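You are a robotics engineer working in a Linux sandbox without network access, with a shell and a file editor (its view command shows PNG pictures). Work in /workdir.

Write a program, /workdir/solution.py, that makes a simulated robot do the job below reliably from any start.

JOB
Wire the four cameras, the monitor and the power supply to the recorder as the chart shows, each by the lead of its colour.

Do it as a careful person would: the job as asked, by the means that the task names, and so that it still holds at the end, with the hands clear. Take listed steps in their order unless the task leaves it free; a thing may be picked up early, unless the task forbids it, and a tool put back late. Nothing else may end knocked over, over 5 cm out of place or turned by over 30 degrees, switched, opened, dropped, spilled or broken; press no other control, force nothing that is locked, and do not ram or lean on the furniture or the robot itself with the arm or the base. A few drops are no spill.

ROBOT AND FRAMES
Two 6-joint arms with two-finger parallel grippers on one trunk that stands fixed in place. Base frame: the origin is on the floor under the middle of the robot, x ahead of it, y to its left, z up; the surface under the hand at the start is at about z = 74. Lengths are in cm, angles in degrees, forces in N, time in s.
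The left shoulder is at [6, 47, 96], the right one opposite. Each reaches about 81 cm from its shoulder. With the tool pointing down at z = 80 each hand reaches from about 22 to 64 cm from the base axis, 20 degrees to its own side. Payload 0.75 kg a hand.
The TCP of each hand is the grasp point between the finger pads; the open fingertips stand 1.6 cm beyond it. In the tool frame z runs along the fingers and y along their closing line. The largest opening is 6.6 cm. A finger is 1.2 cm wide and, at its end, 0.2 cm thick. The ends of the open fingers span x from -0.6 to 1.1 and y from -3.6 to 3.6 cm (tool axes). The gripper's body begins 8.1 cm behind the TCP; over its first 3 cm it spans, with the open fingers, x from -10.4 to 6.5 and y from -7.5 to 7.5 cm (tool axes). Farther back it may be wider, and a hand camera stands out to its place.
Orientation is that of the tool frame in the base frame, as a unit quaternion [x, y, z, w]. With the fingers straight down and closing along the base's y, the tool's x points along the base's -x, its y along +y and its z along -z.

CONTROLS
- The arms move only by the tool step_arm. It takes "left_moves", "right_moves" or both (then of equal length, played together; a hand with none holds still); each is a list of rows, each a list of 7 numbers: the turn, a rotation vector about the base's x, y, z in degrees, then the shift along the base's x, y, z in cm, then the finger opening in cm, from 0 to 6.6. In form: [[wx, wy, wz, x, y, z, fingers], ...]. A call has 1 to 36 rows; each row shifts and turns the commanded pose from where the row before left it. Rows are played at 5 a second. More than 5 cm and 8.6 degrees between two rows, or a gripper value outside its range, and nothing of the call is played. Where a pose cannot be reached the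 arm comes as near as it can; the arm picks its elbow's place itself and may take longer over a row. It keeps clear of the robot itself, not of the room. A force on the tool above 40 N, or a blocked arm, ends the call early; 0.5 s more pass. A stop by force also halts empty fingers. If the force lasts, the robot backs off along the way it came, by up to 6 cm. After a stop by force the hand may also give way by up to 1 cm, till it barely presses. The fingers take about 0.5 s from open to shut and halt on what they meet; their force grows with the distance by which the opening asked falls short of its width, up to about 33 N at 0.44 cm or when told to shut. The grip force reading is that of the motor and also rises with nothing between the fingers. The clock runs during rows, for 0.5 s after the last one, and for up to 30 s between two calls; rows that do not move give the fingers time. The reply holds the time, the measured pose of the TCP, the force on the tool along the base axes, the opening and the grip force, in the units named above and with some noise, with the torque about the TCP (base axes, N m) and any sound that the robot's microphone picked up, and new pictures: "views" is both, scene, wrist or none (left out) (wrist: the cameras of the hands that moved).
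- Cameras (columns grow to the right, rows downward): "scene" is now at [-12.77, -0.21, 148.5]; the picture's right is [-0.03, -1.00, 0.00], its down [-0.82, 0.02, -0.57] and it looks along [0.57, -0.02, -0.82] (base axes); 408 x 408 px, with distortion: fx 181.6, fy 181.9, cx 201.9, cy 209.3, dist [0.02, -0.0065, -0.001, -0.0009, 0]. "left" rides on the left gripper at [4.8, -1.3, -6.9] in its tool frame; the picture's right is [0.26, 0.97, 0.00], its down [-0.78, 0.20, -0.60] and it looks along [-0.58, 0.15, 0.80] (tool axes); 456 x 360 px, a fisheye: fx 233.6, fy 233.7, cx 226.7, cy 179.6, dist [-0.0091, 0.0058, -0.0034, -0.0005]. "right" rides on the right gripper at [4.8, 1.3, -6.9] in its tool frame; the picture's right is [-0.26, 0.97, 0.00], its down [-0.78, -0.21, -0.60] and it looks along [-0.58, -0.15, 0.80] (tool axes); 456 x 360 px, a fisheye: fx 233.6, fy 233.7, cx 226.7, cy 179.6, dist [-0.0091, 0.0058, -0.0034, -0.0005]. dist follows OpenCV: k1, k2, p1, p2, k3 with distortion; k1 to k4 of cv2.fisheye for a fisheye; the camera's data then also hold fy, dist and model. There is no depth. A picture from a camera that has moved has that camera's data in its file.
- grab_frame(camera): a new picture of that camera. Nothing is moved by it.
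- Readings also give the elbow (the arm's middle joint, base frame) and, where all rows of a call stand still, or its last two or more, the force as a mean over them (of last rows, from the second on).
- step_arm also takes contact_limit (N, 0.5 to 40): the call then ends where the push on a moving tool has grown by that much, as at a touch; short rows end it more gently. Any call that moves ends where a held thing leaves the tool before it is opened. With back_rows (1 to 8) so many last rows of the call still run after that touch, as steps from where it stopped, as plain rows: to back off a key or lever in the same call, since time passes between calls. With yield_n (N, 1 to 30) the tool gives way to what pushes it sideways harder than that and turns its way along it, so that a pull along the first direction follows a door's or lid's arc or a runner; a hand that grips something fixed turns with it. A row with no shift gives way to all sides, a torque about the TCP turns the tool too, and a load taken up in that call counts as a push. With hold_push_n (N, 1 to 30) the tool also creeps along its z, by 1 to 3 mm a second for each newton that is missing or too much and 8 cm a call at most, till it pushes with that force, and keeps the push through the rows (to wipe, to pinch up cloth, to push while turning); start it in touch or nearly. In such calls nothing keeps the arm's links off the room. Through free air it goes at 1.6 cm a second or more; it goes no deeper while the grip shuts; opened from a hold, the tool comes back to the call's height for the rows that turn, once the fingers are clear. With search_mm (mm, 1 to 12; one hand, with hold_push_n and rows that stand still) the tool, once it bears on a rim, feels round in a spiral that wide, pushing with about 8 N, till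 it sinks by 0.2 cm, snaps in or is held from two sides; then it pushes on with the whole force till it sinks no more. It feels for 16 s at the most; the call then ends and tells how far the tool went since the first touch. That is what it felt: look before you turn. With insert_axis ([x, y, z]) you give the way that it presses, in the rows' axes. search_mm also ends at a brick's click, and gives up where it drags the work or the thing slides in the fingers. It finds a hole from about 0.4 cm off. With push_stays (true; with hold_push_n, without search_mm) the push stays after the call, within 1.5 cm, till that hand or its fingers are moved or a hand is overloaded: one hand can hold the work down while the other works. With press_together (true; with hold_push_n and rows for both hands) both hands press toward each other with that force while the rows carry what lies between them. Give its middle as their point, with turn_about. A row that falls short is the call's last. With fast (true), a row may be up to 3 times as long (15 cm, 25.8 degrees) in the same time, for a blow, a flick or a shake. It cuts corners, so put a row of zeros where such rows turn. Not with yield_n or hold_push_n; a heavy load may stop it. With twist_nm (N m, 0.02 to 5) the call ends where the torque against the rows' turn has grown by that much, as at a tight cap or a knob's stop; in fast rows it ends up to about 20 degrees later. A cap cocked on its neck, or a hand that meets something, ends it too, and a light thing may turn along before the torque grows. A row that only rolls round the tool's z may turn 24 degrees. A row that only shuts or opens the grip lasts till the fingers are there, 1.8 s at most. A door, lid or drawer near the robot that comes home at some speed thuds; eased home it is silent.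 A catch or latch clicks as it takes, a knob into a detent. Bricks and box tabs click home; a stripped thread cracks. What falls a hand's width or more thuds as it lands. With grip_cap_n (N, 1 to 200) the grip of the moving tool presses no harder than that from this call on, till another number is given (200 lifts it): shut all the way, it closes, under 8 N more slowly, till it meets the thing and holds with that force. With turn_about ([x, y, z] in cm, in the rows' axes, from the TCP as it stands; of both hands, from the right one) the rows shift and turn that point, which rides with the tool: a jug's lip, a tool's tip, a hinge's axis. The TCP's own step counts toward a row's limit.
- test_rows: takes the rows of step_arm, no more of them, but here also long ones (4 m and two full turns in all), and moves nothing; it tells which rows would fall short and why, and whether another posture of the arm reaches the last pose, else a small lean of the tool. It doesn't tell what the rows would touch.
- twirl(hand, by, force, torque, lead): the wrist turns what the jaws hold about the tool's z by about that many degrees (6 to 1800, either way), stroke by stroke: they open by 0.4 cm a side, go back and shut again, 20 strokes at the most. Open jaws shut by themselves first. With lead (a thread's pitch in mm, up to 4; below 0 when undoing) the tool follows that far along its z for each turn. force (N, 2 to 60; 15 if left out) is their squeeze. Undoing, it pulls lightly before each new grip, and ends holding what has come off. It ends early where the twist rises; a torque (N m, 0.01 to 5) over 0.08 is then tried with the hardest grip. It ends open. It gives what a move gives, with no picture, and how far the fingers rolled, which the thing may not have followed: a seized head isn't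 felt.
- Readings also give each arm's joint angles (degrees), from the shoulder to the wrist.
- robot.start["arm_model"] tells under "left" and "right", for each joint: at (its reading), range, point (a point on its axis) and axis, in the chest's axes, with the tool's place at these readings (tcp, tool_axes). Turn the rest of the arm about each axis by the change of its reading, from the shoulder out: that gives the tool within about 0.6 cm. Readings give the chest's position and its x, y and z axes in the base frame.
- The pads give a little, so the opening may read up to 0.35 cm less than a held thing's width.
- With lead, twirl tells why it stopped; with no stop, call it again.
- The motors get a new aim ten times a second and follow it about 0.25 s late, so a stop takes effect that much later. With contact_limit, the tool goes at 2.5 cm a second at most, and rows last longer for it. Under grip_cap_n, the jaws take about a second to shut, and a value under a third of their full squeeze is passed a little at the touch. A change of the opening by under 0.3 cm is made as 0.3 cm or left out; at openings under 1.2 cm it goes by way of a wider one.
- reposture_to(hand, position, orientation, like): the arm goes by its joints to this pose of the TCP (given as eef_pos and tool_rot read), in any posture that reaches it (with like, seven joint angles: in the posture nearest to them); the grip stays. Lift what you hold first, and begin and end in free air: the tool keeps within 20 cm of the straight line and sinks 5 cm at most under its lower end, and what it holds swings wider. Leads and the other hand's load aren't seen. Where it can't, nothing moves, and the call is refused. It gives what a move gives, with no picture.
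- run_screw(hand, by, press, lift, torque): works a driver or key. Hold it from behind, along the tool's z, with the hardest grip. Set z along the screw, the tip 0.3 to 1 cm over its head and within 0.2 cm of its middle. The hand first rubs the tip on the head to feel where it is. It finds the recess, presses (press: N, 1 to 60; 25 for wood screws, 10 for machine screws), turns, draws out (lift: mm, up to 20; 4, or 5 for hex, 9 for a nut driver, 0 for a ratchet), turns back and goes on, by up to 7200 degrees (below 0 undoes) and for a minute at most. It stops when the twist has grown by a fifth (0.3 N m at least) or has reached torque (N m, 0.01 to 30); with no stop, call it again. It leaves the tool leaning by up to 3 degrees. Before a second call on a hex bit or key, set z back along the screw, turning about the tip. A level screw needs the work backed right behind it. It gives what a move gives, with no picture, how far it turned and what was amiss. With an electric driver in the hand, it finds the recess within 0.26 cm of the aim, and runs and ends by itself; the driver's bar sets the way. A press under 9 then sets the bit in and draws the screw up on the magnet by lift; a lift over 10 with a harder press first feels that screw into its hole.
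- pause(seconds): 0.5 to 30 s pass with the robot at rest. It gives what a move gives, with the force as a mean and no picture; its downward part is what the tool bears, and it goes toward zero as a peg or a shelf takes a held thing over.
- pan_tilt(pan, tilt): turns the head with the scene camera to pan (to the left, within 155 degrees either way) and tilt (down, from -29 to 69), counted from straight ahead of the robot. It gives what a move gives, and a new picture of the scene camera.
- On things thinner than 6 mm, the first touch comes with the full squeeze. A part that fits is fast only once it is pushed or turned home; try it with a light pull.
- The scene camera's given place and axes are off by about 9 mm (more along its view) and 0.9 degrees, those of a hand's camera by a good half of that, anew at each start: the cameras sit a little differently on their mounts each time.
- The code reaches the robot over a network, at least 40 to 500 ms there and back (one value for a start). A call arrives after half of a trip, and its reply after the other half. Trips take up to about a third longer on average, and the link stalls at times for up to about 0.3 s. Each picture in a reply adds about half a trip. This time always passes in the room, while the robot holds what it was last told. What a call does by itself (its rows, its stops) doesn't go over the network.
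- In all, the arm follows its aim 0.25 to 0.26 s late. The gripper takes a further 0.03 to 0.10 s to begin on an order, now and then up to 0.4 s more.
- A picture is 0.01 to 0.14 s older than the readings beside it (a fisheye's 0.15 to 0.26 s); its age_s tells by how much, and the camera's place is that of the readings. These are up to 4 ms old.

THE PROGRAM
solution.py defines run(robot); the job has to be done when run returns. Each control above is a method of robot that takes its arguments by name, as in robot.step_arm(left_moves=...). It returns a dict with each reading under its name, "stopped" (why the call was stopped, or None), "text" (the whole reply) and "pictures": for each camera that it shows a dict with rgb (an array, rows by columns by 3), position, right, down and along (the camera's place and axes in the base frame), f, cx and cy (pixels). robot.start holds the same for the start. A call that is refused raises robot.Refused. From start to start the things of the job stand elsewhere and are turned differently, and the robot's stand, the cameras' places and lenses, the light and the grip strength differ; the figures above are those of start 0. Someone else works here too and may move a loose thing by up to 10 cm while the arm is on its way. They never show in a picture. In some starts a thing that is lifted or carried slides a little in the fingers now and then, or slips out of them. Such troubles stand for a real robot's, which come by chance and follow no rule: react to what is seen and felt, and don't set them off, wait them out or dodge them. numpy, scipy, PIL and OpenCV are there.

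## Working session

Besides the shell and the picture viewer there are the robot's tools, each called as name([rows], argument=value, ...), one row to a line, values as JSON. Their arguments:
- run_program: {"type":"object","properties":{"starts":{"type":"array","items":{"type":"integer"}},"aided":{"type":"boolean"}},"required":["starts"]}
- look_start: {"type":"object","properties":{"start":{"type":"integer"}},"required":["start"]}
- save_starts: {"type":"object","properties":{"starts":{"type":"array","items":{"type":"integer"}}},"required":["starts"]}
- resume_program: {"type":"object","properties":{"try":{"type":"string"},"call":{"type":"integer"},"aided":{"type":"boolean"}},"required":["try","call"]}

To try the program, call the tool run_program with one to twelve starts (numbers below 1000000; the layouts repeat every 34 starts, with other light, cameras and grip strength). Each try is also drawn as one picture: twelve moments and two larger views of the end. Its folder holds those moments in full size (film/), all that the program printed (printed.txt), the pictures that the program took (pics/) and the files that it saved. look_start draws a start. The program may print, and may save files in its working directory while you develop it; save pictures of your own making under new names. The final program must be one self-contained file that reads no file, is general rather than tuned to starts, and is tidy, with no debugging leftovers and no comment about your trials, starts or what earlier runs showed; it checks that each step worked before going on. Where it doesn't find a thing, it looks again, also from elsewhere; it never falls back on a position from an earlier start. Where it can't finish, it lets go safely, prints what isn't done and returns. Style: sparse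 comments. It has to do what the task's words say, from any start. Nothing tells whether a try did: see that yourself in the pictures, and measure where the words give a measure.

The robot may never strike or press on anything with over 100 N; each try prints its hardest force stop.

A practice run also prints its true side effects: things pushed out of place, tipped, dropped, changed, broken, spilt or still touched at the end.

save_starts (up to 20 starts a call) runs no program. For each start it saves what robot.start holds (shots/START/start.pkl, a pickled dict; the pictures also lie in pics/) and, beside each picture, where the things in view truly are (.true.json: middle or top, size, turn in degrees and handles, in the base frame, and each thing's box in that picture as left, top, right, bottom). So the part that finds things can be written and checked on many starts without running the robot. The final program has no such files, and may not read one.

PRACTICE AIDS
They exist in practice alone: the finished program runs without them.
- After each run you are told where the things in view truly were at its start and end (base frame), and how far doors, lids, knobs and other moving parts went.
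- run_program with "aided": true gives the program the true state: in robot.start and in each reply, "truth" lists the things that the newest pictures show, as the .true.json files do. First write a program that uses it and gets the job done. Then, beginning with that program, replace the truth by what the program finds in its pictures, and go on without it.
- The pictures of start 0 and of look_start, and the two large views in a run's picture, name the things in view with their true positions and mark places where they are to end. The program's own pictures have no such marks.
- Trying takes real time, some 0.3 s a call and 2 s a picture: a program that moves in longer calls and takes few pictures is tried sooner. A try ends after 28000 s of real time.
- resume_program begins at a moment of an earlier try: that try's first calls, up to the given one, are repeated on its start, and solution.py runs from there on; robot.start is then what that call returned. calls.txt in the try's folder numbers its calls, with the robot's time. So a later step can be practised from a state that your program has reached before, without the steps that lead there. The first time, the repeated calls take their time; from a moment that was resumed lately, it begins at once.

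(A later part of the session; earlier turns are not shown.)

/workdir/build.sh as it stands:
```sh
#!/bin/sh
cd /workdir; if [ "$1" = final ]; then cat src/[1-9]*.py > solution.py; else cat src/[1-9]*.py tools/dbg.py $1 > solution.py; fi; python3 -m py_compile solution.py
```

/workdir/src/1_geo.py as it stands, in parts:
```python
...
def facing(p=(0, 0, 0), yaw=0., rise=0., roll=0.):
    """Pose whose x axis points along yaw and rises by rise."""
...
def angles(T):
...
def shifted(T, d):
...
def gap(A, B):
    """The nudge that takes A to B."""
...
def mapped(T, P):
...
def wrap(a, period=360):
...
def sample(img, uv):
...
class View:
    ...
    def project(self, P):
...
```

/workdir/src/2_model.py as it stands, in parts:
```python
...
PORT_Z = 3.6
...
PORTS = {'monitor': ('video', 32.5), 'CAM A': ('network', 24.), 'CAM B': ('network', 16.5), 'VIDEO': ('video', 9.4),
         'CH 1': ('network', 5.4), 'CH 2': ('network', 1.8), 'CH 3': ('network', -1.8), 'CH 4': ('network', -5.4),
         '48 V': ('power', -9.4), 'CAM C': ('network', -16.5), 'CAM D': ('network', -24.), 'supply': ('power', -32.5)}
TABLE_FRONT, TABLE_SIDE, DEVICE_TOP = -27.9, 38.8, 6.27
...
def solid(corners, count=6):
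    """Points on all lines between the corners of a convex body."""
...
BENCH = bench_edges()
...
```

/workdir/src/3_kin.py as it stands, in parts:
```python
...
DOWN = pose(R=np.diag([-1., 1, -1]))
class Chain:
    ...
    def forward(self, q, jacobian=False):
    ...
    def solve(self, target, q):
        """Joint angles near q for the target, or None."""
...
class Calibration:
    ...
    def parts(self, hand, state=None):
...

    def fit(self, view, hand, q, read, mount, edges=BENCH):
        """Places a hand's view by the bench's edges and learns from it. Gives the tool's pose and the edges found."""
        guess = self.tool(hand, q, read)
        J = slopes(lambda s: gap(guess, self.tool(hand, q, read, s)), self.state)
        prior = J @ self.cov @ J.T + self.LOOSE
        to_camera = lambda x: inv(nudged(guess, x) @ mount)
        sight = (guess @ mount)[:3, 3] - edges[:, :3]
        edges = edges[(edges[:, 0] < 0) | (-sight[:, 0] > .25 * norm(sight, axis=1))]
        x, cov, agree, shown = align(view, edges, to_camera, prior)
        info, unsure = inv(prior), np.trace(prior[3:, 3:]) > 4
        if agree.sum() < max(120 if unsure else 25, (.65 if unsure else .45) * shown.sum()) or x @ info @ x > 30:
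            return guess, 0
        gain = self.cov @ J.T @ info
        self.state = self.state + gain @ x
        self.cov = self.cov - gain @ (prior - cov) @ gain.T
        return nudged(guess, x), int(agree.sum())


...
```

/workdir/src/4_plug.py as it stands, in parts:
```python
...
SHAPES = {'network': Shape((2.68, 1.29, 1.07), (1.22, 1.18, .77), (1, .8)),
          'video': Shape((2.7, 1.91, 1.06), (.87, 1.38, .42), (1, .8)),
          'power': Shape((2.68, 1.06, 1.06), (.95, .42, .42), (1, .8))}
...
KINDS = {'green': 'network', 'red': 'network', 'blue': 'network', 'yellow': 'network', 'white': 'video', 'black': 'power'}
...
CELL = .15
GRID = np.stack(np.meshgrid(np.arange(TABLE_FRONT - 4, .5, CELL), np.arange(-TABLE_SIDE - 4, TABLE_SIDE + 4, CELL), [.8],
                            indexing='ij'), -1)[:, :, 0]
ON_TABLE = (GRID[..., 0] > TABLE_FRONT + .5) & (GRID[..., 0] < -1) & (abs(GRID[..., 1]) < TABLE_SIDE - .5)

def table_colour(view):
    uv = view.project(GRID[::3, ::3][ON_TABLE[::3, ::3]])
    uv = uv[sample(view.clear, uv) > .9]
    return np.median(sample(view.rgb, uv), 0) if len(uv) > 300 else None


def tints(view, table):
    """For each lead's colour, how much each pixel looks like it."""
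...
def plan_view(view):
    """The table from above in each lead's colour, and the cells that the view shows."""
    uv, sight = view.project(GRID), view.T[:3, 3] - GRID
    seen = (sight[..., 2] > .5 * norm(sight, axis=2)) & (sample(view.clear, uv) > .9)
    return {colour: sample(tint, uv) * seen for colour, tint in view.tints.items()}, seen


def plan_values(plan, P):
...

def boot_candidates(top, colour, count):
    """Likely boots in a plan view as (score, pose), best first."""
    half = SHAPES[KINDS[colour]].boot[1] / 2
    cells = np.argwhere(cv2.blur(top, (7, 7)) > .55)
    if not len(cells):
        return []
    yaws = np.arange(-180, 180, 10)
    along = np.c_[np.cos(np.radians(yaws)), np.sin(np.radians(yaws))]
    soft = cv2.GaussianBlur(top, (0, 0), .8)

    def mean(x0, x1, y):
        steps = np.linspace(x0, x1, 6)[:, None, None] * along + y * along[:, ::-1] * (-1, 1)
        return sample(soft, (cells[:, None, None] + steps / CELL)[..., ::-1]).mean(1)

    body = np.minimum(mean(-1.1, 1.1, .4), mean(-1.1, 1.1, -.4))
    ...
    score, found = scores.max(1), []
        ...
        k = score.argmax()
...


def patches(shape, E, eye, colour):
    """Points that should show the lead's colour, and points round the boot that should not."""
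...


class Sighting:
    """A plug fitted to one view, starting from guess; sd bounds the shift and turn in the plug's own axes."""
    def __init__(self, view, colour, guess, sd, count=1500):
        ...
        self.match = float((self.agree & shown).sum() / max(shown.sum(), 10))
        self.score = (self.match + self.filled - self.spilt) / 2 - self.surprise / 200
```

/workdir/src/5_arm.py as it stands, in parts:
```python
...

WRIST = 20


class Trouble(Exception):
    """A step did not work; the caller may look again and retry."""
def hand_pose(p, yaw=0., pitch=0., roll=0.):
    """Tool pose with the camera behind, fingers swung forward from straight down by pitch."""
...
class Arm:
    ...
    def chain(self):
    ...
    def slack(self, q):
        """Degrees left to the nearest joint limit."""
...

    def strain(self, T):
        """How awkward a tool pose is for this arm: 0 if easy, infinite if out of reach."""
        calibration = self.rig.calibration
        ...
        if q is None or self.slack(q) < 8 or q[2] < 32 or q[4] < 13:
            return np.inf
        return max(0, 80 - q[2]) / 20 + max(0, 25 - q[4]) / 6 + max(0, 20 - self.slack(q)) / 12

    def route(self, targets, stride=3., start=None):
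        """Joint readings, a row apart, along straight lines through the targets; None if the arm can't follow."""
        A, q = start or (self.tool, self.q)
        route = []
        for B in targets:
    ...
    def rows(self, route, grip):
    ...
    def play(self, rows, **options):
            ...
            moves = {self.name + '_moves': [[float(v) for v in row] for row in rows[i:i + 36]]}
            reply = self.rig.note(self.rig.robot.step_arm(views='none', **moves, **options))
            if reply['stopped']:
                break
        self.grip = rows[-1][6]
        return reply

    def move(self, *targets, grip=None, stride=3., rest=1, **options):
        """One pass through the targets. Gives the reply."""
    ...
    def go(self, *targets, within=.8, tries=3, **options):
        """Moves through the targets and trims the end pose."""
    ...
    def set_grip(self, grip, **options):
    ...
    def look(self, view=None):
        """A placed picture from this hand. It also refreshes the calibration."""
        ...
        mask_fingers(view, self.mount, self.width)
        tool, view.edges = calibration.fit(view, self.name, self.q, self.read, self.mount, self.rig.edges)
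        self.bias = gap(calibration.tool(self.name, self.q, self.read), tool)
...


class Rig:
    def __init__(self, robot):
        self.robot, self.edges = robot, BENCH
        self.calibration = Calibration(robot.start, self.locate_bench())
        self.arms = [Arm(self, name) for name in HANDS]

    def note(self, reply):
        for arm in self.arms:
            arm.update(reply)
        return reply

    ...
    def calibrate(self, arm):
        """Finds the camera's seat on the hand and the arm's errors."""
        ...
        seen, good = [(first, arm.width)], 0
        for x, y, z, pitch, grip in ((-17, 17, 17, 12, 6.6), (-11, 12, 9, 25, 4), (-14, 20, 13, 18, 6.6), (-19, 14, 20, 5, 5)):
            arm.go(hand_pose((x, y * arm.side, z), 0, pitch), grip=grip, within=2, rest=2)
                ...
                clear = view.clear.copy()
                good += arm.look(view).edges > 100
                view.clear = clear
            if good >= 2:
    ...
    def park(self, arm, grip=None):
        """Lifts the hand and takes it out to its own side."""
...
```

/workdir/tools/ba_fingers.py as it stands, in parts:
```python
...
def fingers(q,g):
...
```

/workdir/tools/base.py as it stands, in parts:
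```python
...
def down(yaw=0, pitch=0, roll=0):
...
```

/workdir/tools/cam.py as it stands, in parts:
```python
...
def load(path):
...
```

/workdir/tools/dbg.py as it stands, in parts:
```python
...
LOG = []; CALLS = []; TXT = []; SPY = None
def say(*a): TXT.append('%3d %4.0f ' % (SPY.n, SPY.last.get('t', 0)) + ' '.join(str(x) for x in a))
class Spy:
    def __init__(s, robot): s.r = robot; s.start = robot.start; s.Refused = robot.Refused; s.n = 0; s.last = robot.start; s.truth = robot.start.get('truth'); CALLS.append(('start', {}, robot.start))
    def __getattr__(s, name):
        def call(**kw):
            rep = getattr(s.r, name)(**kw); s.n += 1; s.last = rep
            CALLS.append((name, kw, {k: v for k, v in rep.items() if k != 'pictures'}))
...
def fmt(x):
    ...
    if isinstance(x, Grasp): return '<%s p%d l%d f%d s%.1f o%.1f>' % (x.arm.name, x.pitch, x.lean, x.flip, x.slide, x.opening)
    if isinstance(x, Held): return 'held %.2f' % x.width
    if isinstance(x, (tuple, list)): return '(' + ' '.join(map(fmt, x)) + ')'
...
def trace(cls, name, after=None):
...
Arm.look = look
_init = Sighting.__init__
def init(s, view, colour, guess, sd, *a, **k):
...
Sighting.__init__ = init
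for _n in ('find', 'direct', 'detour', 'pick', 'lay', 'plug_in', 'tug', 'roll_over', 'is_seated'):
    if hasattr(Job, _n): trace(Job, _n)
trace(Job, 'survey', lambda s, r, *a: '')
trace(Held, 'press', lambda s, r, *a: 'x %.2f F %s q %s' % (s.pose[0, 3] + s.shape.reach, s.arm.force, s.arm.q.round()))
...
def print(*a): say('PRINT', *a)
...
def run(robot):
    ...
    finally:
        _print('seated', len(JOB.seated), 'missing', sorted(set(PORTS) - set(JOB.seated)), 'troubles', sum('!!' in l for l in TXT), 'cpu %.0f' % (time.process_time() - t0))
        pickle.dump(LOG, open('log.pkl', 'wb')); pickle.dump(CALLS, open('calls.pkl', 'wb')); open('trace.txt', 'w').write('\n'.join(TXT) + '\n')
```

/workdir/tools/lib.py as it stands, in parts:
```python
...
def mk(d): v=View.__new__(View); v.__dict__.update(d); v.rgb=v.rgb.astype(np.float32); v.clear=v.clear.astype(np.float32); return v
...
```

View /workdir/v/a.png

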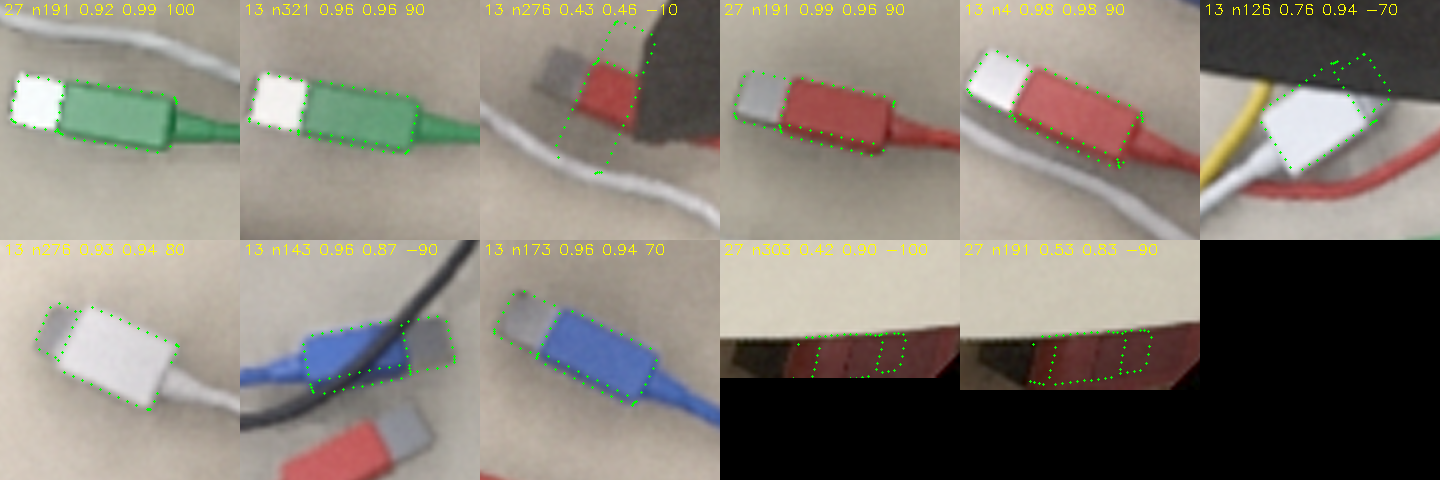

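```bash
cd /workdir && cp -r src /tmp/src_015 && python3 - <<'E'
import re
p='src/4_plug.py'; s=open(p).read()
a=s.index("GRID = np.stack"); b=s.index("def table_colour")
s=s[:a]+'''GRID = np.stack(np.meshgrid(np.arange(TABLE_FRONT - 2, .5, CELL), np.arange(-TABLE_SIDE - 2, TABLE_SIDE + 2, CELL), [.8],
                            indexing='ij'), -1)[:, :, 0]


def on_table(P, margin):
    return (P[..., 0] > TABLE_FRONT + margin) & (P[..., 0] < -margin) & (abs(P[..., 1]) < TABLE_SIDE - margin)


def along_sight(view, P, z):
    """The points at height z that the view shows in the same place as P."""
    sight = view.T[:3, 3] - P
    return P + sight * (z - P[..., 2:]) / sight[..., 2:]


'''+s[b:]
s=s.replace("uv = view.project(GRID[::3, ::3][ON_TABLE[::3, ::3]])","uv = view.project(GRID[::3, ::3][on_table(GRID[::3, ::3], 1)])")
s=s.replace("""    seen = (sight[..., 2] > .5 * norm(sight, axis=2)) & (sample(view.clear, uv) > .9)
""","""    seen = (sight[..., 2] > .5 * norm(sight, axis=2)) & (sample(view.clear, uv) > .9) & on_table(along_sight(view, GRID, 0), .25)
""")
a=s.index("def boot_candidates"); b=s.index("def patches")
s=s[:a]+'''def best_strips(plan, cells, judge, least, spacing, count):
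    """Poses of the strips that judge rates best, in order. It is given the plan's mean along (from x, to x, at y)."""
    yaws = np.arange(-180, 180, 10)
    along = np.c_[np.cos(np.radians(yaws)), np.sin(np.radians(yaws))]
    soft, found = cv2.GaussianBlur(plan, (0, 0), .8), []

    def mean(x0, x1, y):
        steps = np.linspace(x0, x1, 6)[:, None, None] * along + y * along[:, ::-1] * (-1, 1)
        return sample(soft, (cells[:, None, None] + steps / CELL)[..., ::-1]).mean(1)

    if len(cells):
        scores = judge(mean)
        score = scores.max(1)
        while len(found) < count and score.max() > least:
            k = score.argmax()
            found.append(facing(GRID[tuple(cells[k])], yaws[scores[k].argmax()]))
            score[norm(cells - cells[k], axis=1) * CELL < spacing] = 0
    return found


def boot_candidates(plan, colour):
    flank = SHAPES[KINDS[colour]].boot[1] / 2 + .55

    def judge(mean):
        body = np.minimum(mean(-1.1, 1.1, .4), mean(-1.1, 1.1, -.4))
        return body * (.75 + .25 * mean(-2.9, -1.6, 0)) - (mean(-1.1, 1.1, flank) + mean(-1.1, 1.1, -flank)) / 4 - mean(1.7, 3, 0) / 2

    return best_strips(plan, np.argwhere(cv2.blur(plan, (7, 7)) > .5), judge, .42, 3, 4)


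def cord_points(plan, spacing=2.):
    judge = lambda mean: mean(-1.2, 1.2, 0) - mean(-1, 1, .65) - mean(-1, 1, -.65) - (mean(-1, 1, .25) - mean(-1, 1, -.25)) ** 2
    return best_strips(plan, np.argwhere(plan > .6), judge, .6, spacing, 40)


'''+s[b:]
s+='''
        self.plausible = self.match > .55 and self.filled > .4 and self.shown > .4


def best_sighting(view, colour, guesses, sd):
    """The best fit to the view. The first guess is the likeliest; the others are tried only where it fits badly."""
    first = Sighting(view, colour, guesses[0], sd)
    if first.match > .82 and first.score > .7 or len(guesses) == 1:
        return first
    other = max((Sighting(view, colour, guess, sd, 800) for guess in guesses[1:]), key=lambda seen: seen.score)
    return other if other.score > first.score + .05 else first


def loose_sighting(view, colour, G, sd=(.5, .5, .3, 10, 6, 8)):
    """Fits a plug near G that may be rolled, or held up by other leads."""
    yaw, rise, _ = angles(G)
    rolls = (0, 30, -30) if colour == 'black' else (0, 35, -35, 70, -70)
    others = [facing(along_sight(view, G[:3, 3], z), yaw, rise, roll) for z in (.6, 1.6, 2.8) for roll in rolls]
    return best_sighting(view, colour, [G] + others, sd)


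def loose_plugs(view, colour, plan):
    """Poses of the plugs of that colour that the view shows on the table."""
    guesses = [pose(along_sight(view, G[:3, 3], .6), G[:3, :3]) for G in boot_candidates(plan, colour)]
    return [seen.T for seen in (loose_sighting(view, colour, G) for G in guesses) if seen.score > .62 and seen.shown > .6]
'''
s=s.replace("self.surprise / 200\n\n        self.plausible","self.surprise / 200\n        self.plausible")
open(p,'w').write(s)

p='src/3_kin.py'; s=open(p).read()
s=s.replace("""        if agree.sum() < max(120 if unsure else 25, (.65 if unsure else .45) * shown.sum()) or x @ info @ x > 30:
            return guess, 0
""","""        needed = max(70, .65 * shown.sum(), min(120, .82 * shown.sum())) if unsure else max(25, .45 * shown.sum())
        if agree.sum() < needed or x @ info @ x > 30:
            return guess, 0
""")
open(p,'w').write(s)

p='src/2_model.py'; s=open(p).read()
s+='''# The whole hand, roughly: a finger's two outer edges, the rails with the camera, and the box round the body.
WEDGE = np.vstack([np.linspace(tip, root, 24) for tip, root in
                   (((.88, .25, 1.53), (2.9, 4.25, -8.1)), ((-.09, .25, 1.53), (-3.5, 4.25, -8.1)))])
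RAILS = np.vstack([solid(list(itertools.product(*spans)), 5) for spans in
                   (((-3, 3), (-7.5, 7.5), (-8.1, -11.1)), ((3, 6.5), (-3.5, 3.5), (-7, -11.1)))])
BODY = solid(list(itertools.product((-10.4, 6.5), (-7.5, 7.5), (-8.1, -11.1))), 4)


def finger_points(opening):
    P = WEDGE + (0, opening / 2, 0)
    return np.vstack([P, P * (1, -1, 1)])
'''
open(p,'w').write(s)

p='src/5_arm.py'; s=open(p).read()
s=s.replace("WRIST = 20\n","WRIST = 20\nPLATE_FRONT, PLATE_TOP = 17.3, 84.1\n")
s=s.replace('''    def strain(self, T):
''','''    def strain(self, T, opening=3.):
''')
s=s.replace('''            return np.inf
        return max(0, 80 - q[2]) / 20 + max(0, 25 - q[4]) / 6 + max(0, 20 - self.slack(q)) / 12
''','''            return np.inf
        P = mapped(self.chain.forward(q), np.vstack([RAILS, finger_points(opening)]))
        room = np.maximum(P[:, 0] - PLATE_FRONT, P[:, 2] - PLATE_TOP).min()
        if room < 0:
            return np.inf
        return max(0, 80 - q[2]) / 20 + max(0, 25 - q[4]) / 6 + max(0, 20 - self.slack(q)) / 12 + 4 * max(0, .5 - room)
''')
s=s.replace('''            reply = self.rig.note(self.rig.robot.step_arm(views='none', **moves, **options))
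''','''            try:
                reply = self.rig.note(self.rig.robot.step_arm(views='none', **moves, **options))
            except self.rig.robot.Refused as refusal:
                raise Trouble('a move was refused: %s' % refusal)
''')
s=s.replace("self.robot, self.edges = robot, BENCH\n","self.robot, self.time, self.snaps = robot, 0, 0\n")
s=s.replace("self.mount, self.rig.edges)","self.mount)")
s=s.replace('''    def note(self, reply):
''','''    def note(self, reply):
        self.time = reply['t']
        self.snaps += 'snap' in str(reply.get('heard'))
''')
s=s.replace("((-17, 17, 17, 12, 6.6), (-11, 12, 9, 25, 4), (-14, 20, 13, 18, 6.6), (-19, 14, 20, 5, 5))","CALIBRATION_POSES")
s=s.replace("PLATE_FRONT, PLATE_TOP = 17.3, 84.1\n","""PLATE_FRONT, PLATE_TOP = 17.3, 84.1
# x, y to the hand's side, z, pitch, opening
CALIBRATION_POSES = ((-17, 15, 17, 12, 6.6), (-11, 10, 9, 25, 4), (-14, 19, 13, 18, 6.6), (-18, 6, 19, 8, 5),
                     (-14, 8, 12, 22, 6.6), (-19, 12, 22, 15, 3))
""")
s=s.replace("edges > 100\n                view.clear","edges >= 70\n                view.clear")
open(p,'w').write(s)
p='src/3_kin.py'; s=open(p).read()
s=s.replace("def fit(self, view, hand, q, read, mount, edges=BENCH):","def fit(self, view, hand, q, read, mount):")
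s=s.replace("""        sight = (guess @ mount)[:3, 3] - edges[:, :3]
        edges = edges[(edges[:, 0] < 0) | (-sight[:, 0] > .25 * norm(sight, axis=1))]""","""        sight = (guess @ mount)[:3, 3] - BENCH[:, :3]
        edges = BENCH[(BENCH[:, 0] < 0) | (-sight[:, 0] > .25 * norm(sight, axis=1))]""")
open(p,'w').write(s)
E
cat > src/6_plan.py <<'E'


# ---------------------------------------------------------------- planning grasps

DEVICES = [((0, -36, -1), (40, 36, DEVICE_TOP)), ((8.5, -27.5, 0), (40, -13, 12.7)), ((8.5, 13, 0), (40, 27.5, 12.7))]
PITCHES = (12, 20, 28, 35)
LEANS = (0, 6, -6, 12, -12, 19, -19, 26, -26, 33, -33)
CORD_LENGTH, CORD_WIDTH, NECK = 40, .55, -2.6


def port_pose(port, back=0.):
    """Pose of a plug whose tip is that far before the port."""
    kind, y = PORTS[port]
    return pose((-SHAPES[kind].reach - back, y, PORT_Z))


def home_pose(port):
    return port_pose(port, -SHAPES[PORTS[port][0]].tip[0])


def clearance(T, opening, seated):
    """Least distance of a hand at T from the devices and the seated plugs, and of its body from the leads on the table."""
    body = mapped(T, BODY)
    P = np.vstack([mapped(T, finger_points(opening)), body])
    blocks = DEVICES + [((-4, PORTS[p][1] - .9, 0), (0, PORTS[p][1] + .9, PORT_Z + .6)) for p in seated]
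    return min(body[:, 2].min() - 1.8, *(np.maximum(low - P, P - high).max(1).min() for low, high in blocks))


def levelled(T):
    """A loose plug's pose without its roll, and flat on the table unless it plainly lies on something."""
    yaw, rise, _ = angles(T)
    if T[2, 3] < .85 and abs(rise) < 8:
        return facing((*T[:2, 3], min(T[2, 3], .57) if T[2, 3] < .35 else .57), yaw)
    return facing((*T[:2, 3], max(T[2, 3], .57)), yaw, rise)


def rolled(T, colour):
    """How far a plug is rolled from lying flat; a small roll counts as none."""
    roll = wrap(angles(T)[2], 90 if KINDS[colour] == 'power' else 180)
    return roll if abs(roll) > 9 else 0


class Grasp:
    """A way to take a thing that lies at G: lean tips the hand sideways, flip turns it about, slide moves it to the tip."""

    def __init__(self, arm, pitch, lean=0, flip=0, slide=0., width=1.3, gape=1.3):
        self.arm, self.pitch, self.lean, self.flip, self.slide = arm, pitch, lean, flip, slide
        self.width, self.opening = width, width + gape
        self.kind = (arm.name, pitch, flip)

    def tool(self, G, lean=None):
        lean = self.lean if lean is None else lean
        T = levelled(G) @ facing((self.slide, 0, 0), roll=lean) @ hand_pose((0, 0, 0), self.flip, self.pitch) @ pose((-.4, 0, -1.53))
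        tips = mapped(T, finger_points(self.width)[::24])
        return shifted(T, (0, 0, max(tips[:, 2].mean() - .42 - abs(lean) / 150, -.1) - tips[:, 2].min()))

    def effort(self, G, seated, lean=None):
        T = self.tool(G, lean)
        if clearance(T, self.opening, seated) < .35:
            return np.inf
        low = self.arm.strain(T, self.opening)
        return low if low == np.inf else max(low, self.arm.strain(shifted(T, (0, 0, 6)))) / 2


def covered(clutter, G, xs, ys):
    """The share of a patch, given in the axes of G, that other leads cover."""
    x, y = np.meshgrid(np.linspace(*xs, 8), np.linspace(*ys, 5))
    return float(plan_values(clutter, mapped(levelled(G), np.stack([x, y, 0 * x], -1))).mean())


def hindrance(clutter, G, slide, width, gape):
    """The cost of other leads lying where the fingers come down."""
    xs, near, far = (slide - .8, slide + .7), width / 2 + .15, (width + gape) / 2 + .2
    return 6 * (covered(clutter, G, xs, (near, far)) + covered(clutter, G, xs, (-far, -near)) + covered(clutter, G, xs, (-near, near)))


def cheapest(options, seated, limit):
    """Of (cost, grasp, pose) options the cheapest grasp and its pose, the arm's effort counted in; None above the limit."""
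    best = None
    for cost, grasp, G in sorted(options, key=lambda option: option[0]):
        if cost < limit:
            cost += grasp.effort(G, seated)
            if cost < limit:
                limit, best = cost, (grasp, G)
    return best


class Planner:
    """Chooses grasps and places from what is known of the table."""

    def __init__(self, arms, wiring):
        self.arms, self.wiring, self.seated, self.failed, self.strains = arms, wiring, set(), [], {}
        self.plans = {colour: np.zeros(GRID.shape[:2], np.float32) for colour in wiring}

    def clutter(self, colour):
        return np.max([plan for c, plan in self.plans.items() if c != colour], 0) * (GRID[..., 0] < -.8)

    def anchors(self, colour):
        return [port_pose(port)[:3, 3] for port in self.wiring[colour] if port in self.seated]

    def takers(self, port):
        """The arms and pitches that work at the port, with their cost."""
        if port not in self.strains:
            strain = lambda arm, pitch: max(arm.strain(Grasp(arm, pitch).tool(port_pose(port, back))) for back in (-1, 5))
            self.strains[port] = [(strain(*kind), *kind) for kind in itertools.product(self.arms, PITCHES)]
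        limit = max(2.3, min(s[0] for s in self.strains[port]) + .5)
        return [(2 * strain + abs(pitch - 28) / 20, arm, pitch) for strain, arm, pitch in self.strains[port] if strain < limit]

    def direct(self, colour, G, port, limit=9):
        """A grasp with which the plug at G can go straight to the port, or None."""
        width, clutter, roll = SHAPES[KINDS[colour]].boot[1], self.clutter(colour), rolled(G, colour)
        leans = [lean for lean in LEANS if abs(lean - roll) <= 12 or abs(lean) == 33 and 0 < roll / lean - 1 < .7]
        options = []
        for gape, slide in itertools.product((1.3, .8), (0, -.35, .25)):
            extra = hindrance(clutter, G, slide, width, gape) + abs(slide) + .3 * (1.3 - gape)
            for (cost, arm, pitch), lean in itertools.product(self.takers(port), leans):
                grasp = Grasp(arm, pitch, lean, 0, slide, width, gape)
                if pitch > 15 or slide < 0:
                    options.append((cost + extra + abs(lean - roll) / 10 + 1.5 * self.failed.count(grasp.kind), grasp, G))
        return (cheapest(options, self.seated, limit) or (None,))[0]

    def cord_hold(self, colour, G, roll, seen):
        """A grasp on the lead behind the plug at G, and the pose that it refers to; None if there is none."""
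        clutter, anchors = self.clutter(colour), self.anchors(colour)
        away = lambda C: norm(C[:2, 3] - G[:2, 3])
        points = [C for C in cord_points(self.plans[colour]) if away(C) > 4 * seen and all(norm(C[:3, 3] - a) > 10 for a in anchors)]
        holds = [(G, NECK, 0.)] * seen + [(pose((*C[:2, 3], .3), C[:3, :3]), 0, .5 + away(C) / 4) for C in sorted(points, key=away)[:12]]
        options = []
        for (C, slide, cost), gape in itertools.product(holds, (1.5, .9)):
            cost += hindrance(clutter, C, slide, CORD_WIDTH, gape) * 1.5 + .6 * (1.5 - gape)
            cost += 2 * sum(norm(C[:2, 3] - place) < 1.5 for place in self.failed if isinstance(place, np.ndarray))
            wanted = np.clip(roll / 2, -33, 33) * (C is G)
            cost += abs(roll) / 20 * (C is not G)
            for arm, pitch, flip, lean in itertools.product(self.arms, (5, 20), (0, 180), LEANS):
                grasp = Grasp(arm, pitch, lean, flip, slide, CORD_WIDTH, gape)
                backwards = -np.cos(np.radians(angles(C)[0] + flip))
                options.append((cost + abs(lean - wanted) / 15 + pitch / 60 + flip / 360 * (C is G) + max(0, backwards)
                                + self.failed.count(grasp.kind), grasp, C))
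        return cheapest(options, self.seated, 20)

    def free_spots(self, colour, G, port, least, turning=True):
        """Clear places, at least that far from G, from which a plug can go straight to the port; best first."""
        clutter, yaw = self.clutter(colour), angles(G)[0]
        yaws = {np.clip(yaw, -100, 100) * share for share in (1, .75)} if turning else {yaw}
        spots = [facing((x, y, .57), a) for x in np.arange(-20, -6, 1.5) for y in range(-30, 31, 2) for a in yaws]
        spots = [S for S in spots if least <= norm(S[:2, 3] - G[:2, 3])
                 and all(norm(S[:3, 3] - a) < CORD_LENGTH for a in self.anchors(colour))]
        spots.sort(key=lambda S: norm(S[:2, 3] - G[:2, 3]) + abs(angles(S)[0] - yaw) / 6 + 80 * covered(clutter, S, (-3, 2.8), (-1.6, 1.6)))
        takers = [Grasp(arm, pitch) for _, arm, pitch in self.takers(port)]
        for S in spots:
            flat = facing(S[:3, 3], np.clip(angles(S)[0], -100, 100))
            if any(clearance(g.tool(flat), 3, self.seated) > 1.5 and g.arm.strain(g.tool(flat)) < 1 for g in takers):
                yield S
E
cat > src/7_job.py <<'E'


# ---------------------------------------------------------------- the job

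WIRING = {'green': ('CAM B', 'CH 1'), 'red': ('CAM A', 'CH 2'), 'blue': ('CAM D', 'CH 3'), 'yellow': ('CAM C', 'CH 4'),
          'black': ('supply', '48 V'), 'white': ('monitor', 'VIDEO')}
STIFFNESS = np.array([2.8, 2.8, 3.2, .7, .8, .7])
FRICTION = np.array([.25, 2, 1.2, .12, .28, .08])
PUSHES = (14, 20, 26, 31, 36, 42)
TIME_LIMIT = 3000


class Held:
    """A plug in a hand; H is its pose in the tool's frame."""

    def __init__(self, arm, colour, G):
        self.arm, self.colour, self.shape, self.width = arm, colour, SHAPES[KINDS[colour]], arm.width
        H = inv(arm.tool) @ G
        ahead = H[:3, 0] * (1, 0, 1) / norm(H[::2, 0])
        self.H = pose(H[:3, 3] * (1, 0, 1), np.c_[ahead, (0, 1, 0), np.cross(ahead, (0, 1, 0))])

    @property
    def pose(self):
        return self.arm.tool @ self.H

    @property
    def gone(self):
        return self.arm.width < self.width - .35

    @property
    def axis(self):
        return self.arm.rig.calibration.parts(self.arm.name)[0][:3, 0]

    def check(self):
        if self.gone:
            raise Trouble('the %s plug slipped out' % self.colour)

    def carry(self, *targets, **options):
        self.arm.move(*(T @ inv(self.H) for T in targets), **options)
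        self.check()

    def refit(self):
        """Looks how the plug sits in the fingers now."""
        view, P = self.arm.look(), self.pose
        others = [P @ facing((x, 0, z), rise=rise) for rise in (0, 14, -14, 28, -28) for x, z in ((0, 0), (.6, 0), (-.6, 0), (0, -.5))]
        seen = best_sighting(view, self.colour, [P] + others, (.22, .1, .2, 2.5, 5, 2))
        if not seen.plausible:
            raise Trouble('the %s plug does not show clearly in the fingers' % self.colour)
        self.H = inv(self.arm.tool) @ seen.T

    def fit_for(self, port, seated):
        """Whether it is held well enough to be pushed home."""
        x, _, z = mapped(inv(self.H), (.4, 0, 1.53))
        T = home_pose(port) @ inv(self.H)
        return -1.2 < x < .8 and z < .2 and clearance(T, self.width + 1, seated) > .05 and self.arm.strain(T) < 4.5

    def depth(self, port):
        return self.pose[0, 3] - port_pose(port)[0, 3]

    def press(self, force):
        """One short, firm push along the ports' axis. The joints are soft, so their give is added to the aim."""
        arm, axis = self.arm, self.axis
        T, J = arm.chain.forward(arm.q, True)
        lever = T[:3, :3] @ self.H[:3, 3] / 100
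        torques = J[:3].T @ (force * axis) * 1.8 / np.pi + J[3:].T @ np.cross(lever, force * axis)
        ahead = np.linalg.solve(J, np.r_[axis, 0, 0, 0])
        give = (torques + FRICTION * np.clip(2 * ahead, -1, 1)) / STIFFNESS
        route = [arm.q + .3 * ahead + share * give for share in (.5, 1, 1, 1, .5, 0, 0, 0)]
        arm.play(arm.rows(route, 0))

    def push_home(self, port):
        """Feels for the hole and pushes harder and harder until the plug snaps in."""
        rig = self.arm.rig
        snaps = rig.snaps
        self.arm.play([[0] * 7] * 3, hold_push_n=3, search_mm=4, insert_axis=self.axis.tolist())
        for force in PUSHES:
            if rig.snaps > snaps or self.gone or not .1 < self.depth(port) < self.shape.tip[0] + .4:
                break
            self.press(force)
        return rig.snaps > snaps


class Job:
    def __init__(self, rig, wiring):
        self.rig, self.wiring, self.planner = rig, wiring, Planner(rig.arms, wiring)
        self.seated, self.plans = self.planner.seated, self.planner.plans
        self.active, self.view, self.on_side = None, None, False
        self.doubtful, self.expected = set(), {}

    def use(self, arm):
        """Only one hand is over the table at a time."""
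        if self.active not in (None, arm):
            self.rig.park(self.active)
        self.active = arm

    def look_from(self, places, grip=6.6):
        """A view from the easiest of the (cost, arm, pose) places."""
        _, arm, T = min(places, key=lambda p: p[0] + p[1].strain(p[2]) + 1.5 * (p[1] is not self.active))
        self.use(arm)
        arm.go(shifted(arm.tool, (0, 0, max(0, 9 - arm.tool[2, 3]))), T, grip=grip, within=2, rest=2)
        self.view = arm.look()
        return self.view

    # ---- finding plugs

    def survey(self, x, y):
        """Looks down on the table near x, y and brings the plans up to date."""
        x, y = np.clip(x - 3, -20, -10), np.clip(y, -26, 26)
        view = self.look_from([(shift / 5, arm, hand_pose((x, y + arm.side * shift, 17), 0, -10))
                               for arm in self.rig.arms for shift in (0, 5, 10, 15)])
        plans, seen = plan_view(view)
        for colour, plan in self.plans.items():
            plan[seen] = plans[colour][seen]
        return view, plans

    def fitness(self, colour, port, G):
        """Above zero for a plug that is the lead's right end for the port."""
        if self.planner.anchors(colour):
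            return norm(G[:3, 3] - self.planner.anchors(colour)[0]) - 5
        return np.sign(PORTS[port][1]) * (G[1, 3] + 10 * G[1, 0])

    def find(self, colour, port):
        """The loose plug for the port, freshly seen, or None."""
        side, fitness = np.sign(PORTS[port][1]), lambda G: self.fitness(colour, port, G)
        known = [G[:2, 3] for G in sorted(boot_candidates(self.plans[colour], colour), key=fitness) if fitness(G) > 0]
        x, y = self.expected.pop(colour, known[-1] if known else (-14, 20 * side))
        side = np.sign(y) or 1
        for place in ((x, y), (-24 - x, y - 9 * side), (-7, 26 * side), (-14, -18 * side), (-17, 0)):
            view, plans = self.survey(*place)
            found = [G for G in loose_plugs(view, colour, plans[colour]) if fitness(G) > 0]
            if found:
                return max(found, key=fitness)

    def inspect(self, colour, port):
        """The pose of the plug that is in the port, or None."""
        home, y = home_pose(port), PORTS[port][1]
        for shift, x, z in ((None, 0, 0), (0, -6, 8), (2.5, -4, 9), (-2.5, -8, 7)):
            if shift is not None:
                self.look_from([(abs(pitch - 22) / 20, arm, hand_pose((x, y + shift, z), 0, pitch))
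                                for arm in self.rig.arms for pitch in (10, 22, 34)])
            elif self.view is None or norm(self.view.T[:3, 3] - home[:3, 3]) > 19:
                continue
            seen = best_sighting(self.view, colour, [home, shifted(home, (-.6, 0, 0))], (.22, .08, .08, 1.5, 2, 2))
            if seen.plausible and seen.match > .65 and (shift is not None or self.is_home(seen.T, port)):
                return seen.T

    def is_home(self, G, port):
        return G is not None and home_pose(port)[0, 3] - G[0, 3] < .35

    # ---- handling

    def take(self, grasp, G, correct):
        """Comes down on G in steps, correcting it from each look, and shuts the fingers."""
        arm, via = grasp.arm, [shifted(grasp.tool(G), (0, 0, 9))]
        self.use(arm)
        self.view = None
        for height in (5, 1.8):
            arm.go(*via, shifted(grasp.tool(G), (0, 0, height)), grip=max(grasp.opening, grasp.width + 1.6), rest=2, within=.6)
            G, via = correct(arm.look(), G), []
            if clearance(grasp.tool(G), grasp.opening, self.seated) < -.1:
                raise Trouble('there is no room for the fingers')
        if arm.grip - grasp.opening > .35:
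            arm.set_grip(grasp.opening)
        arm.go(grasp.tool(G), stride=.6, within=.17, tries=2)
        arm.set_grip(0)
        return G

    def spot_plug(self, colour, view, G):
        seen = loose_sighting(view, colour, G)
        near = [seen.T] if seen.score > .6 else loose_plugs(view, colour, plan_view(view)[0][colour])
        near = [T for T in near if norm(T[:2, 3] - G[:2, 3]) < 3 and T[:3, 0] @ G[:3, 0] > .8]
        if not near:
            raise Trouble('the %s plug is not where it seemed to be' % colour)
        return near[0]

    def spot_cord(self, colour, view, C):
        plan = plan_view(view)[0][colour] * (norm(GRID - C[:3, 3], axis=2) < 5)
        near = [(along_sight(view, P[:3, 3], .3), angles(P)[0]) for P in cord_points(plan, .5)]
        p, yaw = min(near, key=lambda n: norm(n[0] - C[:3, 3]), default=(np.full(3, np.inf), 0))
        if norm(p - C[:3, 3]) > 2:
            raise Trouble('the %s lead is not where it seemed to be' % colour)
        return facing(p, angles(C)[0] + wrap(yaw - angles(C)[0], 180))

    def pick(self, colour, G, grasp):
        _, width, height = SHAPES[KINDS[colour]].boot
        G = self.take(grasp, G, lambda view, G: self.spot_plug(colour, view, G))
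        if abs(grasp.arm.width - width) > .14:
            self.on_side = abs(grasp.arm.width - height) < .08
            raise Trouble('the grip on the %s plug is %.2f cm wide' % (colour, grasp.arm.width))
        return Held(grasp.arm, colour, G)

    def let_go(self, arm, opening):
        arm.set_grip(opening)
        T = arm.tool
        arm.go(shifted(T, (0, 0, 2.5)), shifted(T, (-2 * (T[0, 3] > -6), 0, max(3, 9 - T[2, 3]))), within=2, stride=2)

    def shift(self, colour, G, port):
        """Takes the lead behind its plug and lays the plug down flat in a free place. Without G it pulls the cord's end in."""
        seen, planner = G is not None, self.planner
        if not seen:
            G = max(cord_points(self.plans[colour]), key=lambda C: self.fitness(colour, port, pose(C[:3, 3])), default=None)
            if G is None:
                raise Trouble('the %s lead is not in sight' % colour)
        roll = rolled(G, colour) * seen
        if self.on_side and abs(roll) < 50:
            roll = np.copysign(90, roll)
        hold = planner.cord_hold(colour, G, roll, seen)
        if hold is None:
            raise Trouble('no hand can get at the %s lead' % colour)
        grasp, C = hold
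        arm, near = grasp.arm, seen and norm(C[:2, 3] - G[:2, 3]) < 7
        lean = np.clip(grasp.lean - roll * (C is G), -36, 36)
        moved = lambda S, C: pose((*(S @ inv(levelled(G)) @ C)[:2, 3], min(C[2, 3], .57)), (S @ inv(levelled(G)) @ C)[:3, :3])
        planner.failed += [grasp.kind, C[:2, 3]]
        spots = planner.free_spots(colour, G, port, 0 if abs(roll) > 30 else 4 if near else 8, near)
        spot = next((S for S in spots if grasp.effort(moved(S, C), self.seated, lean) < 3), None)
        if spot is None:
            raise Trouble('there is no free place for the %s plug' % colour)
        target = grasp.tool(moved(spot, C), lean)
        self.take(grasp, C, lambda view, P: (self.spot_plug if C is G else self.spot_cord)(colour, view, P))
        if not .25 < arm.width < .9:
            raise Trouble('the grip on the %s lead is %.2f cm wide' % (colour, arm.width))
        self.plans[colour][:], self.expected[colour], self.on_side = 0, spot[:2, 3], False
        way = (target - arm.tool)[:3, 3] * (1, 1, 0)
        way *= min(1, 2 / (norm(way) + 1e-6))
        arm.move(shifted(arm.tool, way + (0, 0, .6)), shifted(arm.tool, way + (0, 0, 3)), shifted(target, (0, 0, 3)), stride=1.5)
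        arm.move(shifted(target, (0, 0, .4)), stride=1.5)
        self.let_go(arm, 2.2)

    def lift(self, held):
        """A pose above the plug, a little towards its cord and clear of the devices."""
        T = held.pose @ pose((-1, 0, 0))
        if T[0, 3] > -4 and T[2, 3] > 2.8:
            return shifted(T, (-3, 0, 0))
        return pose((min(T[0, 3], max(T[0, 3] - 2, -6)), T[1, 3], 6.5), T[:3, :3])

    def lay(self, held, G, port):
        """Puts a plug down in a free place near G."""
        arm = held.arm
        reached = lambda S: arm.strain(S @ inv(held.H)) < 5 and clearance(S @ inv(held.H), 3, self.seated) > 0
        spot = next(filter(reached, self.planner.free_spots(held.colour, G, port, 0)), None)
        if spot is not None:
            self.expected[held.colour] = spot[:2, 3]
            held.carry(shifted(port_pose(port, 5.5), (0, 0, 3)), shifted(spot, (0, 0, 5)), stride=2)
            tips = mapped(spot @ inv(held.H), finger_points(held.width))[:, 2].min()
            held.carry(shifted(spot, (0, 0, .3 - min(tips, 0))), stride=2)
        self.let_go(arm, held.width + 1.5)

    def plug_in(self, held, port):
        held.carry(self.lift(held), shifted(port_pose(port, 5.5), (0, 0, 3)), port_pose(port, 3), stride=2, rest=2)
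        for _ in range(4):
            held.refit()
            if not held.fit_for(port, self.seated):
                raise Trouble('the %s plug sits badly in the fingers' % held.colour)
            if norm(gap(held.pose, port_pose(port, 3))[1:] * (1, 1, .1, .1, .1)) > .9:
                held.carry(port_pose(port, 2), stride=1)
            held.carry(port_pose(port, .8), stride=.7, rest=2)
            held.refit()
            self.doubtful.add(port)
            held.carry(port_pose(port, .25), stride=.3)
            if held.push_home(port):
                self.doubtful.remove(port)
                self.seated.add(port)
                return self.let_go(held.arm, held.width + 1.1)
            held.carry(shifted(held.pose, (-4, 0, 0)), stride=1)
            self.doubtful.remove(port)
            held.carry(port_pose(port, 5), stride=1.5)
            held.carry(port_pose(port, 3), stride=1, rest=2)
        raise Trouble('the %s plug does not go into %s' % (held.colour, port))

    def expect_other_end(self, colour, G, port):
        """Notes where the lead's other end will be once this one is in its port."""
        others = [P[:2, 3] for P in boot_candidates(self.plans[colour], colour) if norm(P[:2, 3] - G[:2, 3]) > 15]
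        other = others[0] if others else (G @ pose((-CORD_LENGTH, 0, 0)))[:2, 3]
        way = other - port_pose(port, 4)[:2, 3]
        self.expected[colour] = other - way * max(0, 1 - (CORD_LENGTH - 2) / norm(way))

    def advance(self, colour, port, misses):
        """Takes one plug to the port, or at least to a better place."""
        G = None
        if port in self.doubtful:
            G = self.inspect(colour, port)
            if self.is_home(G, port):
                return self.seated.add(port)
            if G is None:
                self.doubtful.remove(port)
        stuck = G is not None
        G = G if stuck else self.find(colour, port)
        easy = G is not None and not self.on_side and misses < 2
        grasp = self.planner.direct(colour, G, port, 9 + 20 * stuck) if easy or stuck else None
        if grasp is None:
            return self.shift(colour, G, port)
        self.planner.failed.append(grasp.kind)
        held = self.pick(colour, G, grasp)
        self.expect_other_end(colour, G, port)
        self.plans[colour][:] = 0
        try:
            self.plug_in(held, port)
        except Trouble:
            self.expected[colour] = held.pose[:2, 3]
            if not held.gone and port not in self.seated:
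                self.lay(held, facing((-14, PORTS[port][1] / 2, .57), np.copysign(80, -PORTS[port][1])) if stuck else G, port)
            raise

    def recover(self):
        """Opens a hand that is down on the table or at a port, and lifts it."""
        arm = self.active
        try:
            if arm.grip == 0 or arm.tool[2, 3] < 8:
                self.let_go(arm, max(arm.width + 1, 2.4) if arm.grip == 0 else arm.grip)
        except Trouble as trouble:
            print(trouble)

    def connect(self, colour, port):
        self.planner.failed, self.on_side, misses = [], False, 0
        for _ in range(8):
            if port in self.seated or self.rig.time > TIME_LIMIT:
                return
            try:
                self.advance(colour, port, misses)
                misses = 0
            except Trouble as trouble:
                print('%s: %s' % (port, trouble))
                misses = (misses + 1) % 4
                self.recover()

    def check_all(self):
        """Looks at every plug that should be home and takes those that are not off the list."""
        colours = {port: colour for colour, ports in self.wiring.items() for port in ports}
        for port in sorted(self.seated, key=lambda port: -self.active.side * PORTS[port][1]):
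            if not self.is_home(self.inspect(colours[port], port), port):
                self.seated.remove(port)
                self.doubtful.add(port)

    def run(self):
        for arm in self.rig.arms[::-1]:
            self.rig.park(arm)
        for arm in self.rig.arms:
            self.use(arm)
            self.rig.calibrate(arm)
            self.survey(-12, 20 * arm.side)
        nearness = lambda colour: max((C[0, 3] for C in cord_points(self.plans[colour])), default=-30)
        order = sorted(self.wiring, key=nearness, reverse=True)
        for _ in range(3):
            for colour in order:
                for port in self.wiring[colour]:
                    self.connect(colour, port)
            self.check_all()
            if len(self.seated) == len(PORTS):
                break


def run(robot):
    job = None
    try:
        job = Job(Rig(robot), WIRING)
        job.run()
    except Trouble as trouble:
        print('stopped:', trouble)
    if job and job.active:
        job.recover()
        try:
            job.rig.park(job.active, 6.6)
        except Trouble as trouble:
            print(trouble)
    missing = [port for port in PORTS if not job or port not in job.seated]
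    print('not connected: ' + ', '.join(missing) if missing else 'all twelve plugs are home')
E
python3 - <<'E'
p='/workdir/tools/dbg.py'; s=open(p).read()
s=s.replace("""for _n in ('find', 'direct', 'detour', 'pick', 'lay', 'plug_in', 'tug', 'roll_over', 'is_seated'):
    if hasattr(Job, _n): trace(Job, _n)
""","""for _n in ('find', 'pick', 'lay', 'plug_in', 'shift', 'inspect'): trace(Job, _n)
trace(Job, 'take', lambda s, r, g, *a: '%s width %.2f tool %s' % (fmt(r), g.arm.width, fmt(g.arm.tool @ inv(g.tool(r)) @ levelled(r))))
for _n in ('direct', 'cord_hold'): trace(Planner, _n)
trace(Held, 'fit_for', lambda s, r, *a: '%s tip %s rel %s' % (r, mapped(inv(s.H), (.4, 0, 1.53)), angles(inv(s.H) @ DOWN).round()))
TIME_LIMIT = 1250
""")
s=s.replace("if isinstance(x, Held)","if isinstance(x, set) or callable(x): return ''\n    if isinstance(x, Held)")
a=s.index("_init = Sighting.__init__"); b=s.index("for _n in ('find'")
s=s[:a]+'''_best = best_sighting
def best_sighting(view, colour, guesses, sd):
    s = _best(view, colour, guesses, sd); LOG[view.no]['fits'].append((colour, guesses[0], sd, s.T, s.score))
    tr = ''
    c = [t for t in (SPY.truth or []) if colour in t['name'] and 'plug' in t['name']]
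    if c:
        B = inv(LOG[-1]['bench']); t = min(c, key=lambda t: norm(mapped(B, t['centre']) - s.T[:3, 3])); tr = 'true %s %d %d' % (mapped(B, t['centre']).round(1), wrap(t['yaw'] + 90), t['tilt'] - 90)
    say('    fit v%d' % view.no, colour, fmt(s.T), 'score %.2f (m %.2f f %.2f s %.2f sh %.2f sur %.0f)' % (s.score, s.match, s.filled, s.spilt, s.shown, s.surprise), tr)
    return s
'''+s[b:]
s=s.replace("'troubles', sum('!!' in l for l in TXT), 'cpu %.0f'","'troubles', sum('!!' in l for l in TXT), 'shifts', sum(' shift (' in l for l in TXT), 'cpu %.0f'")
s=s.replace("SPY.last.get('t', 0)","SPY.t").replace("s.n = 0; s.last","s.n = 0; s.t = 0; s.last").replace("s.n += 1; s.last = rep","s.n += 1; s.last = rep; s.t = rep.get('t', s.t)")
open(p,'w').write(s)
E
./build.sh && cat > /tmp/t2.py <<'E'
exec(open('/workdir/tools/lib.py').read())
LAY=pickle.load(open('tools/layouts.pkl','rb')); SV={s[0]:s for s in pickle.load(open('tools/startviews.pkl','rb'))}
class R: pass
def mkjob(st):
    r=R(); r.start=pickle.load(open(f'shots/{st}/start.pkl','rb')); Rig.locate_bench=lambda s: pose(LAY[st][0]); job=Job(Rig(r),WIRING)
    if st not in (18,19,30,33):
        for t in SV[st][1]:
            v=[a for a in t if isinstance(a,(dict,View))][0]; v=mk(v) if isinstance(v,dict) else v
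            v.tints=tints(v,table_colour(v)); plans,seen=plan_view(v)
            for c in plans: job.plans[c][:]=np.maximum(job.plans[c],plans[c])
    return job
if __name__=='__main__':
  for st in eval(sys.argv[1]):
    job=mkjob(st); pl=job.planner; out=[]; t0=time.time()
    for c,P in LAY[st][1].items():
        P=sorted(P,key=lambda p:-p[1]*np.sign(PORTS[WIRING[c][0]][1]))
        for k,(p,port) in enumerate(zip(P,WIRING[c])):
            xy=np.array(p[:2])
            if k:
                way=xy-port_pose(WIRING[c][0],4)[:2,3]; xy=xy-way*max(0,1-38/norm(way))
            G=facing((*xy,.57),p[3]); g=pl.direct(c,G,port)
            if g is None:
                h=pl.cord_hold(c,G,0,True)
                if h is None: out.append('%s NONE %s'%(port,xy)); continue
                g,C=h; S=next(pl.free_spots(c,G,port,4),None)
                out.append('%s (%.1f,%.0f) by (%.1f,%.0f) %s%d/%d/%d o%.1f >%s'%(port,*xy,*C[:2,3],g.arm.name[0],g.pitch,g.lean,g.flip,g.opening,None if S is None else S[:2,3]))
    print(st,LAY[st][0][:2].round(),'%.0fs'%(time.time()-t0),' | '.join(out))
E
(python3 /tmp/t2.py '(0,7,9,10,13,21)' & python3 /tmp/t2.py '(24,31,32,20,6,33)'; wait)
```

```text
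0 [50. -7.] 2s CH 2 (-1.4,-14) by (-4.4,-7) r5/6/0 o2.0 >[-12.5 -14. ] | CAM D (-1.8,-34) by (-1.8,-34) r20/12/0 o1.5 >[ -6.5 -30. ]
7 [45. -1.] 3s CH 1 (-24.1,-17) by (-24.1,-17) r5/-12/0 o2.0 >[-18.5 -18. ] | CH 2 (-1.9,-11) by (-1.9,-11) r5/19/0 o2.0 >[-11. -10.] | supply (-1.3,-29) by (-1.3,-29) r20/19/0 o2.0 >[ -6.5 -30. ]
9 [45. -7.] 1s 
10 [50. -1.] 1s supply (-1.8,-26) by (-1.8,-26) r5/19/0 o1.5 >[-11. -26.]
13 [45.  8.] 1s CH 2 (-15.4,-13) by (-15.4,-13) r5/0/0 o1.5 >[-18.5 -10. ]
21 [50.  4.] 2s supply (-0.6,-35) by (-1.3,-25) r20/26/0 o1.5 >[ -6.5 -30. ] | 48 V (-2.4,5) by (-2.4,5) l5/-19/0 o2.0 >[-9.5  0. ]
24 [50. -7.] 2s CH 2 (-17.1,-13) by (-17.1,-13) r5/0/0 o1.5 >[-15.5  -8. ] | 48 V (-1.7,5) by (-1.7,5) r20/-19/0 o1.5 >[-9.5  4. ]
31 [50. 13.] 2s CAM D (-1.3,-30) by (-1.4,-25) r5/26/180 o1.5 >[ -8. -30.] | supply (-3.7,-20) by (-3.7,-20) r20/6/180 o2.0 >[ -9.5 -24. ]
32 [50. -7.] 2s supply (-1.7,-32) by (-1.7,-32) r5/19/180 o1.5 >[-12.5 -30. ] | 48 V (-1.8,5) by (-1.8,5) r20/-19/0 o2.0 >[-6.5 -6. ]
20 [45. -1.] 3s CAM B (-24.5,30) by (-24.5,30) l5/19/0 o2.0 >[-17.  30.] | CH 1 (-24.8,-15) by (-24.8,-15) r5/-19/0 o2.0 >[-15.5 -14. ]
6 [45. -2.] 3s CAM B (-25.3,19) by (-25.3,19) l5/19/0 o2.0 >[-20.  20.] | CAM D (-2.3,-27) by (-2.3,-27) r20/12/0 o2.0 >[ -6.5 -26. ]
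33 [45. 14.] 1s 
```

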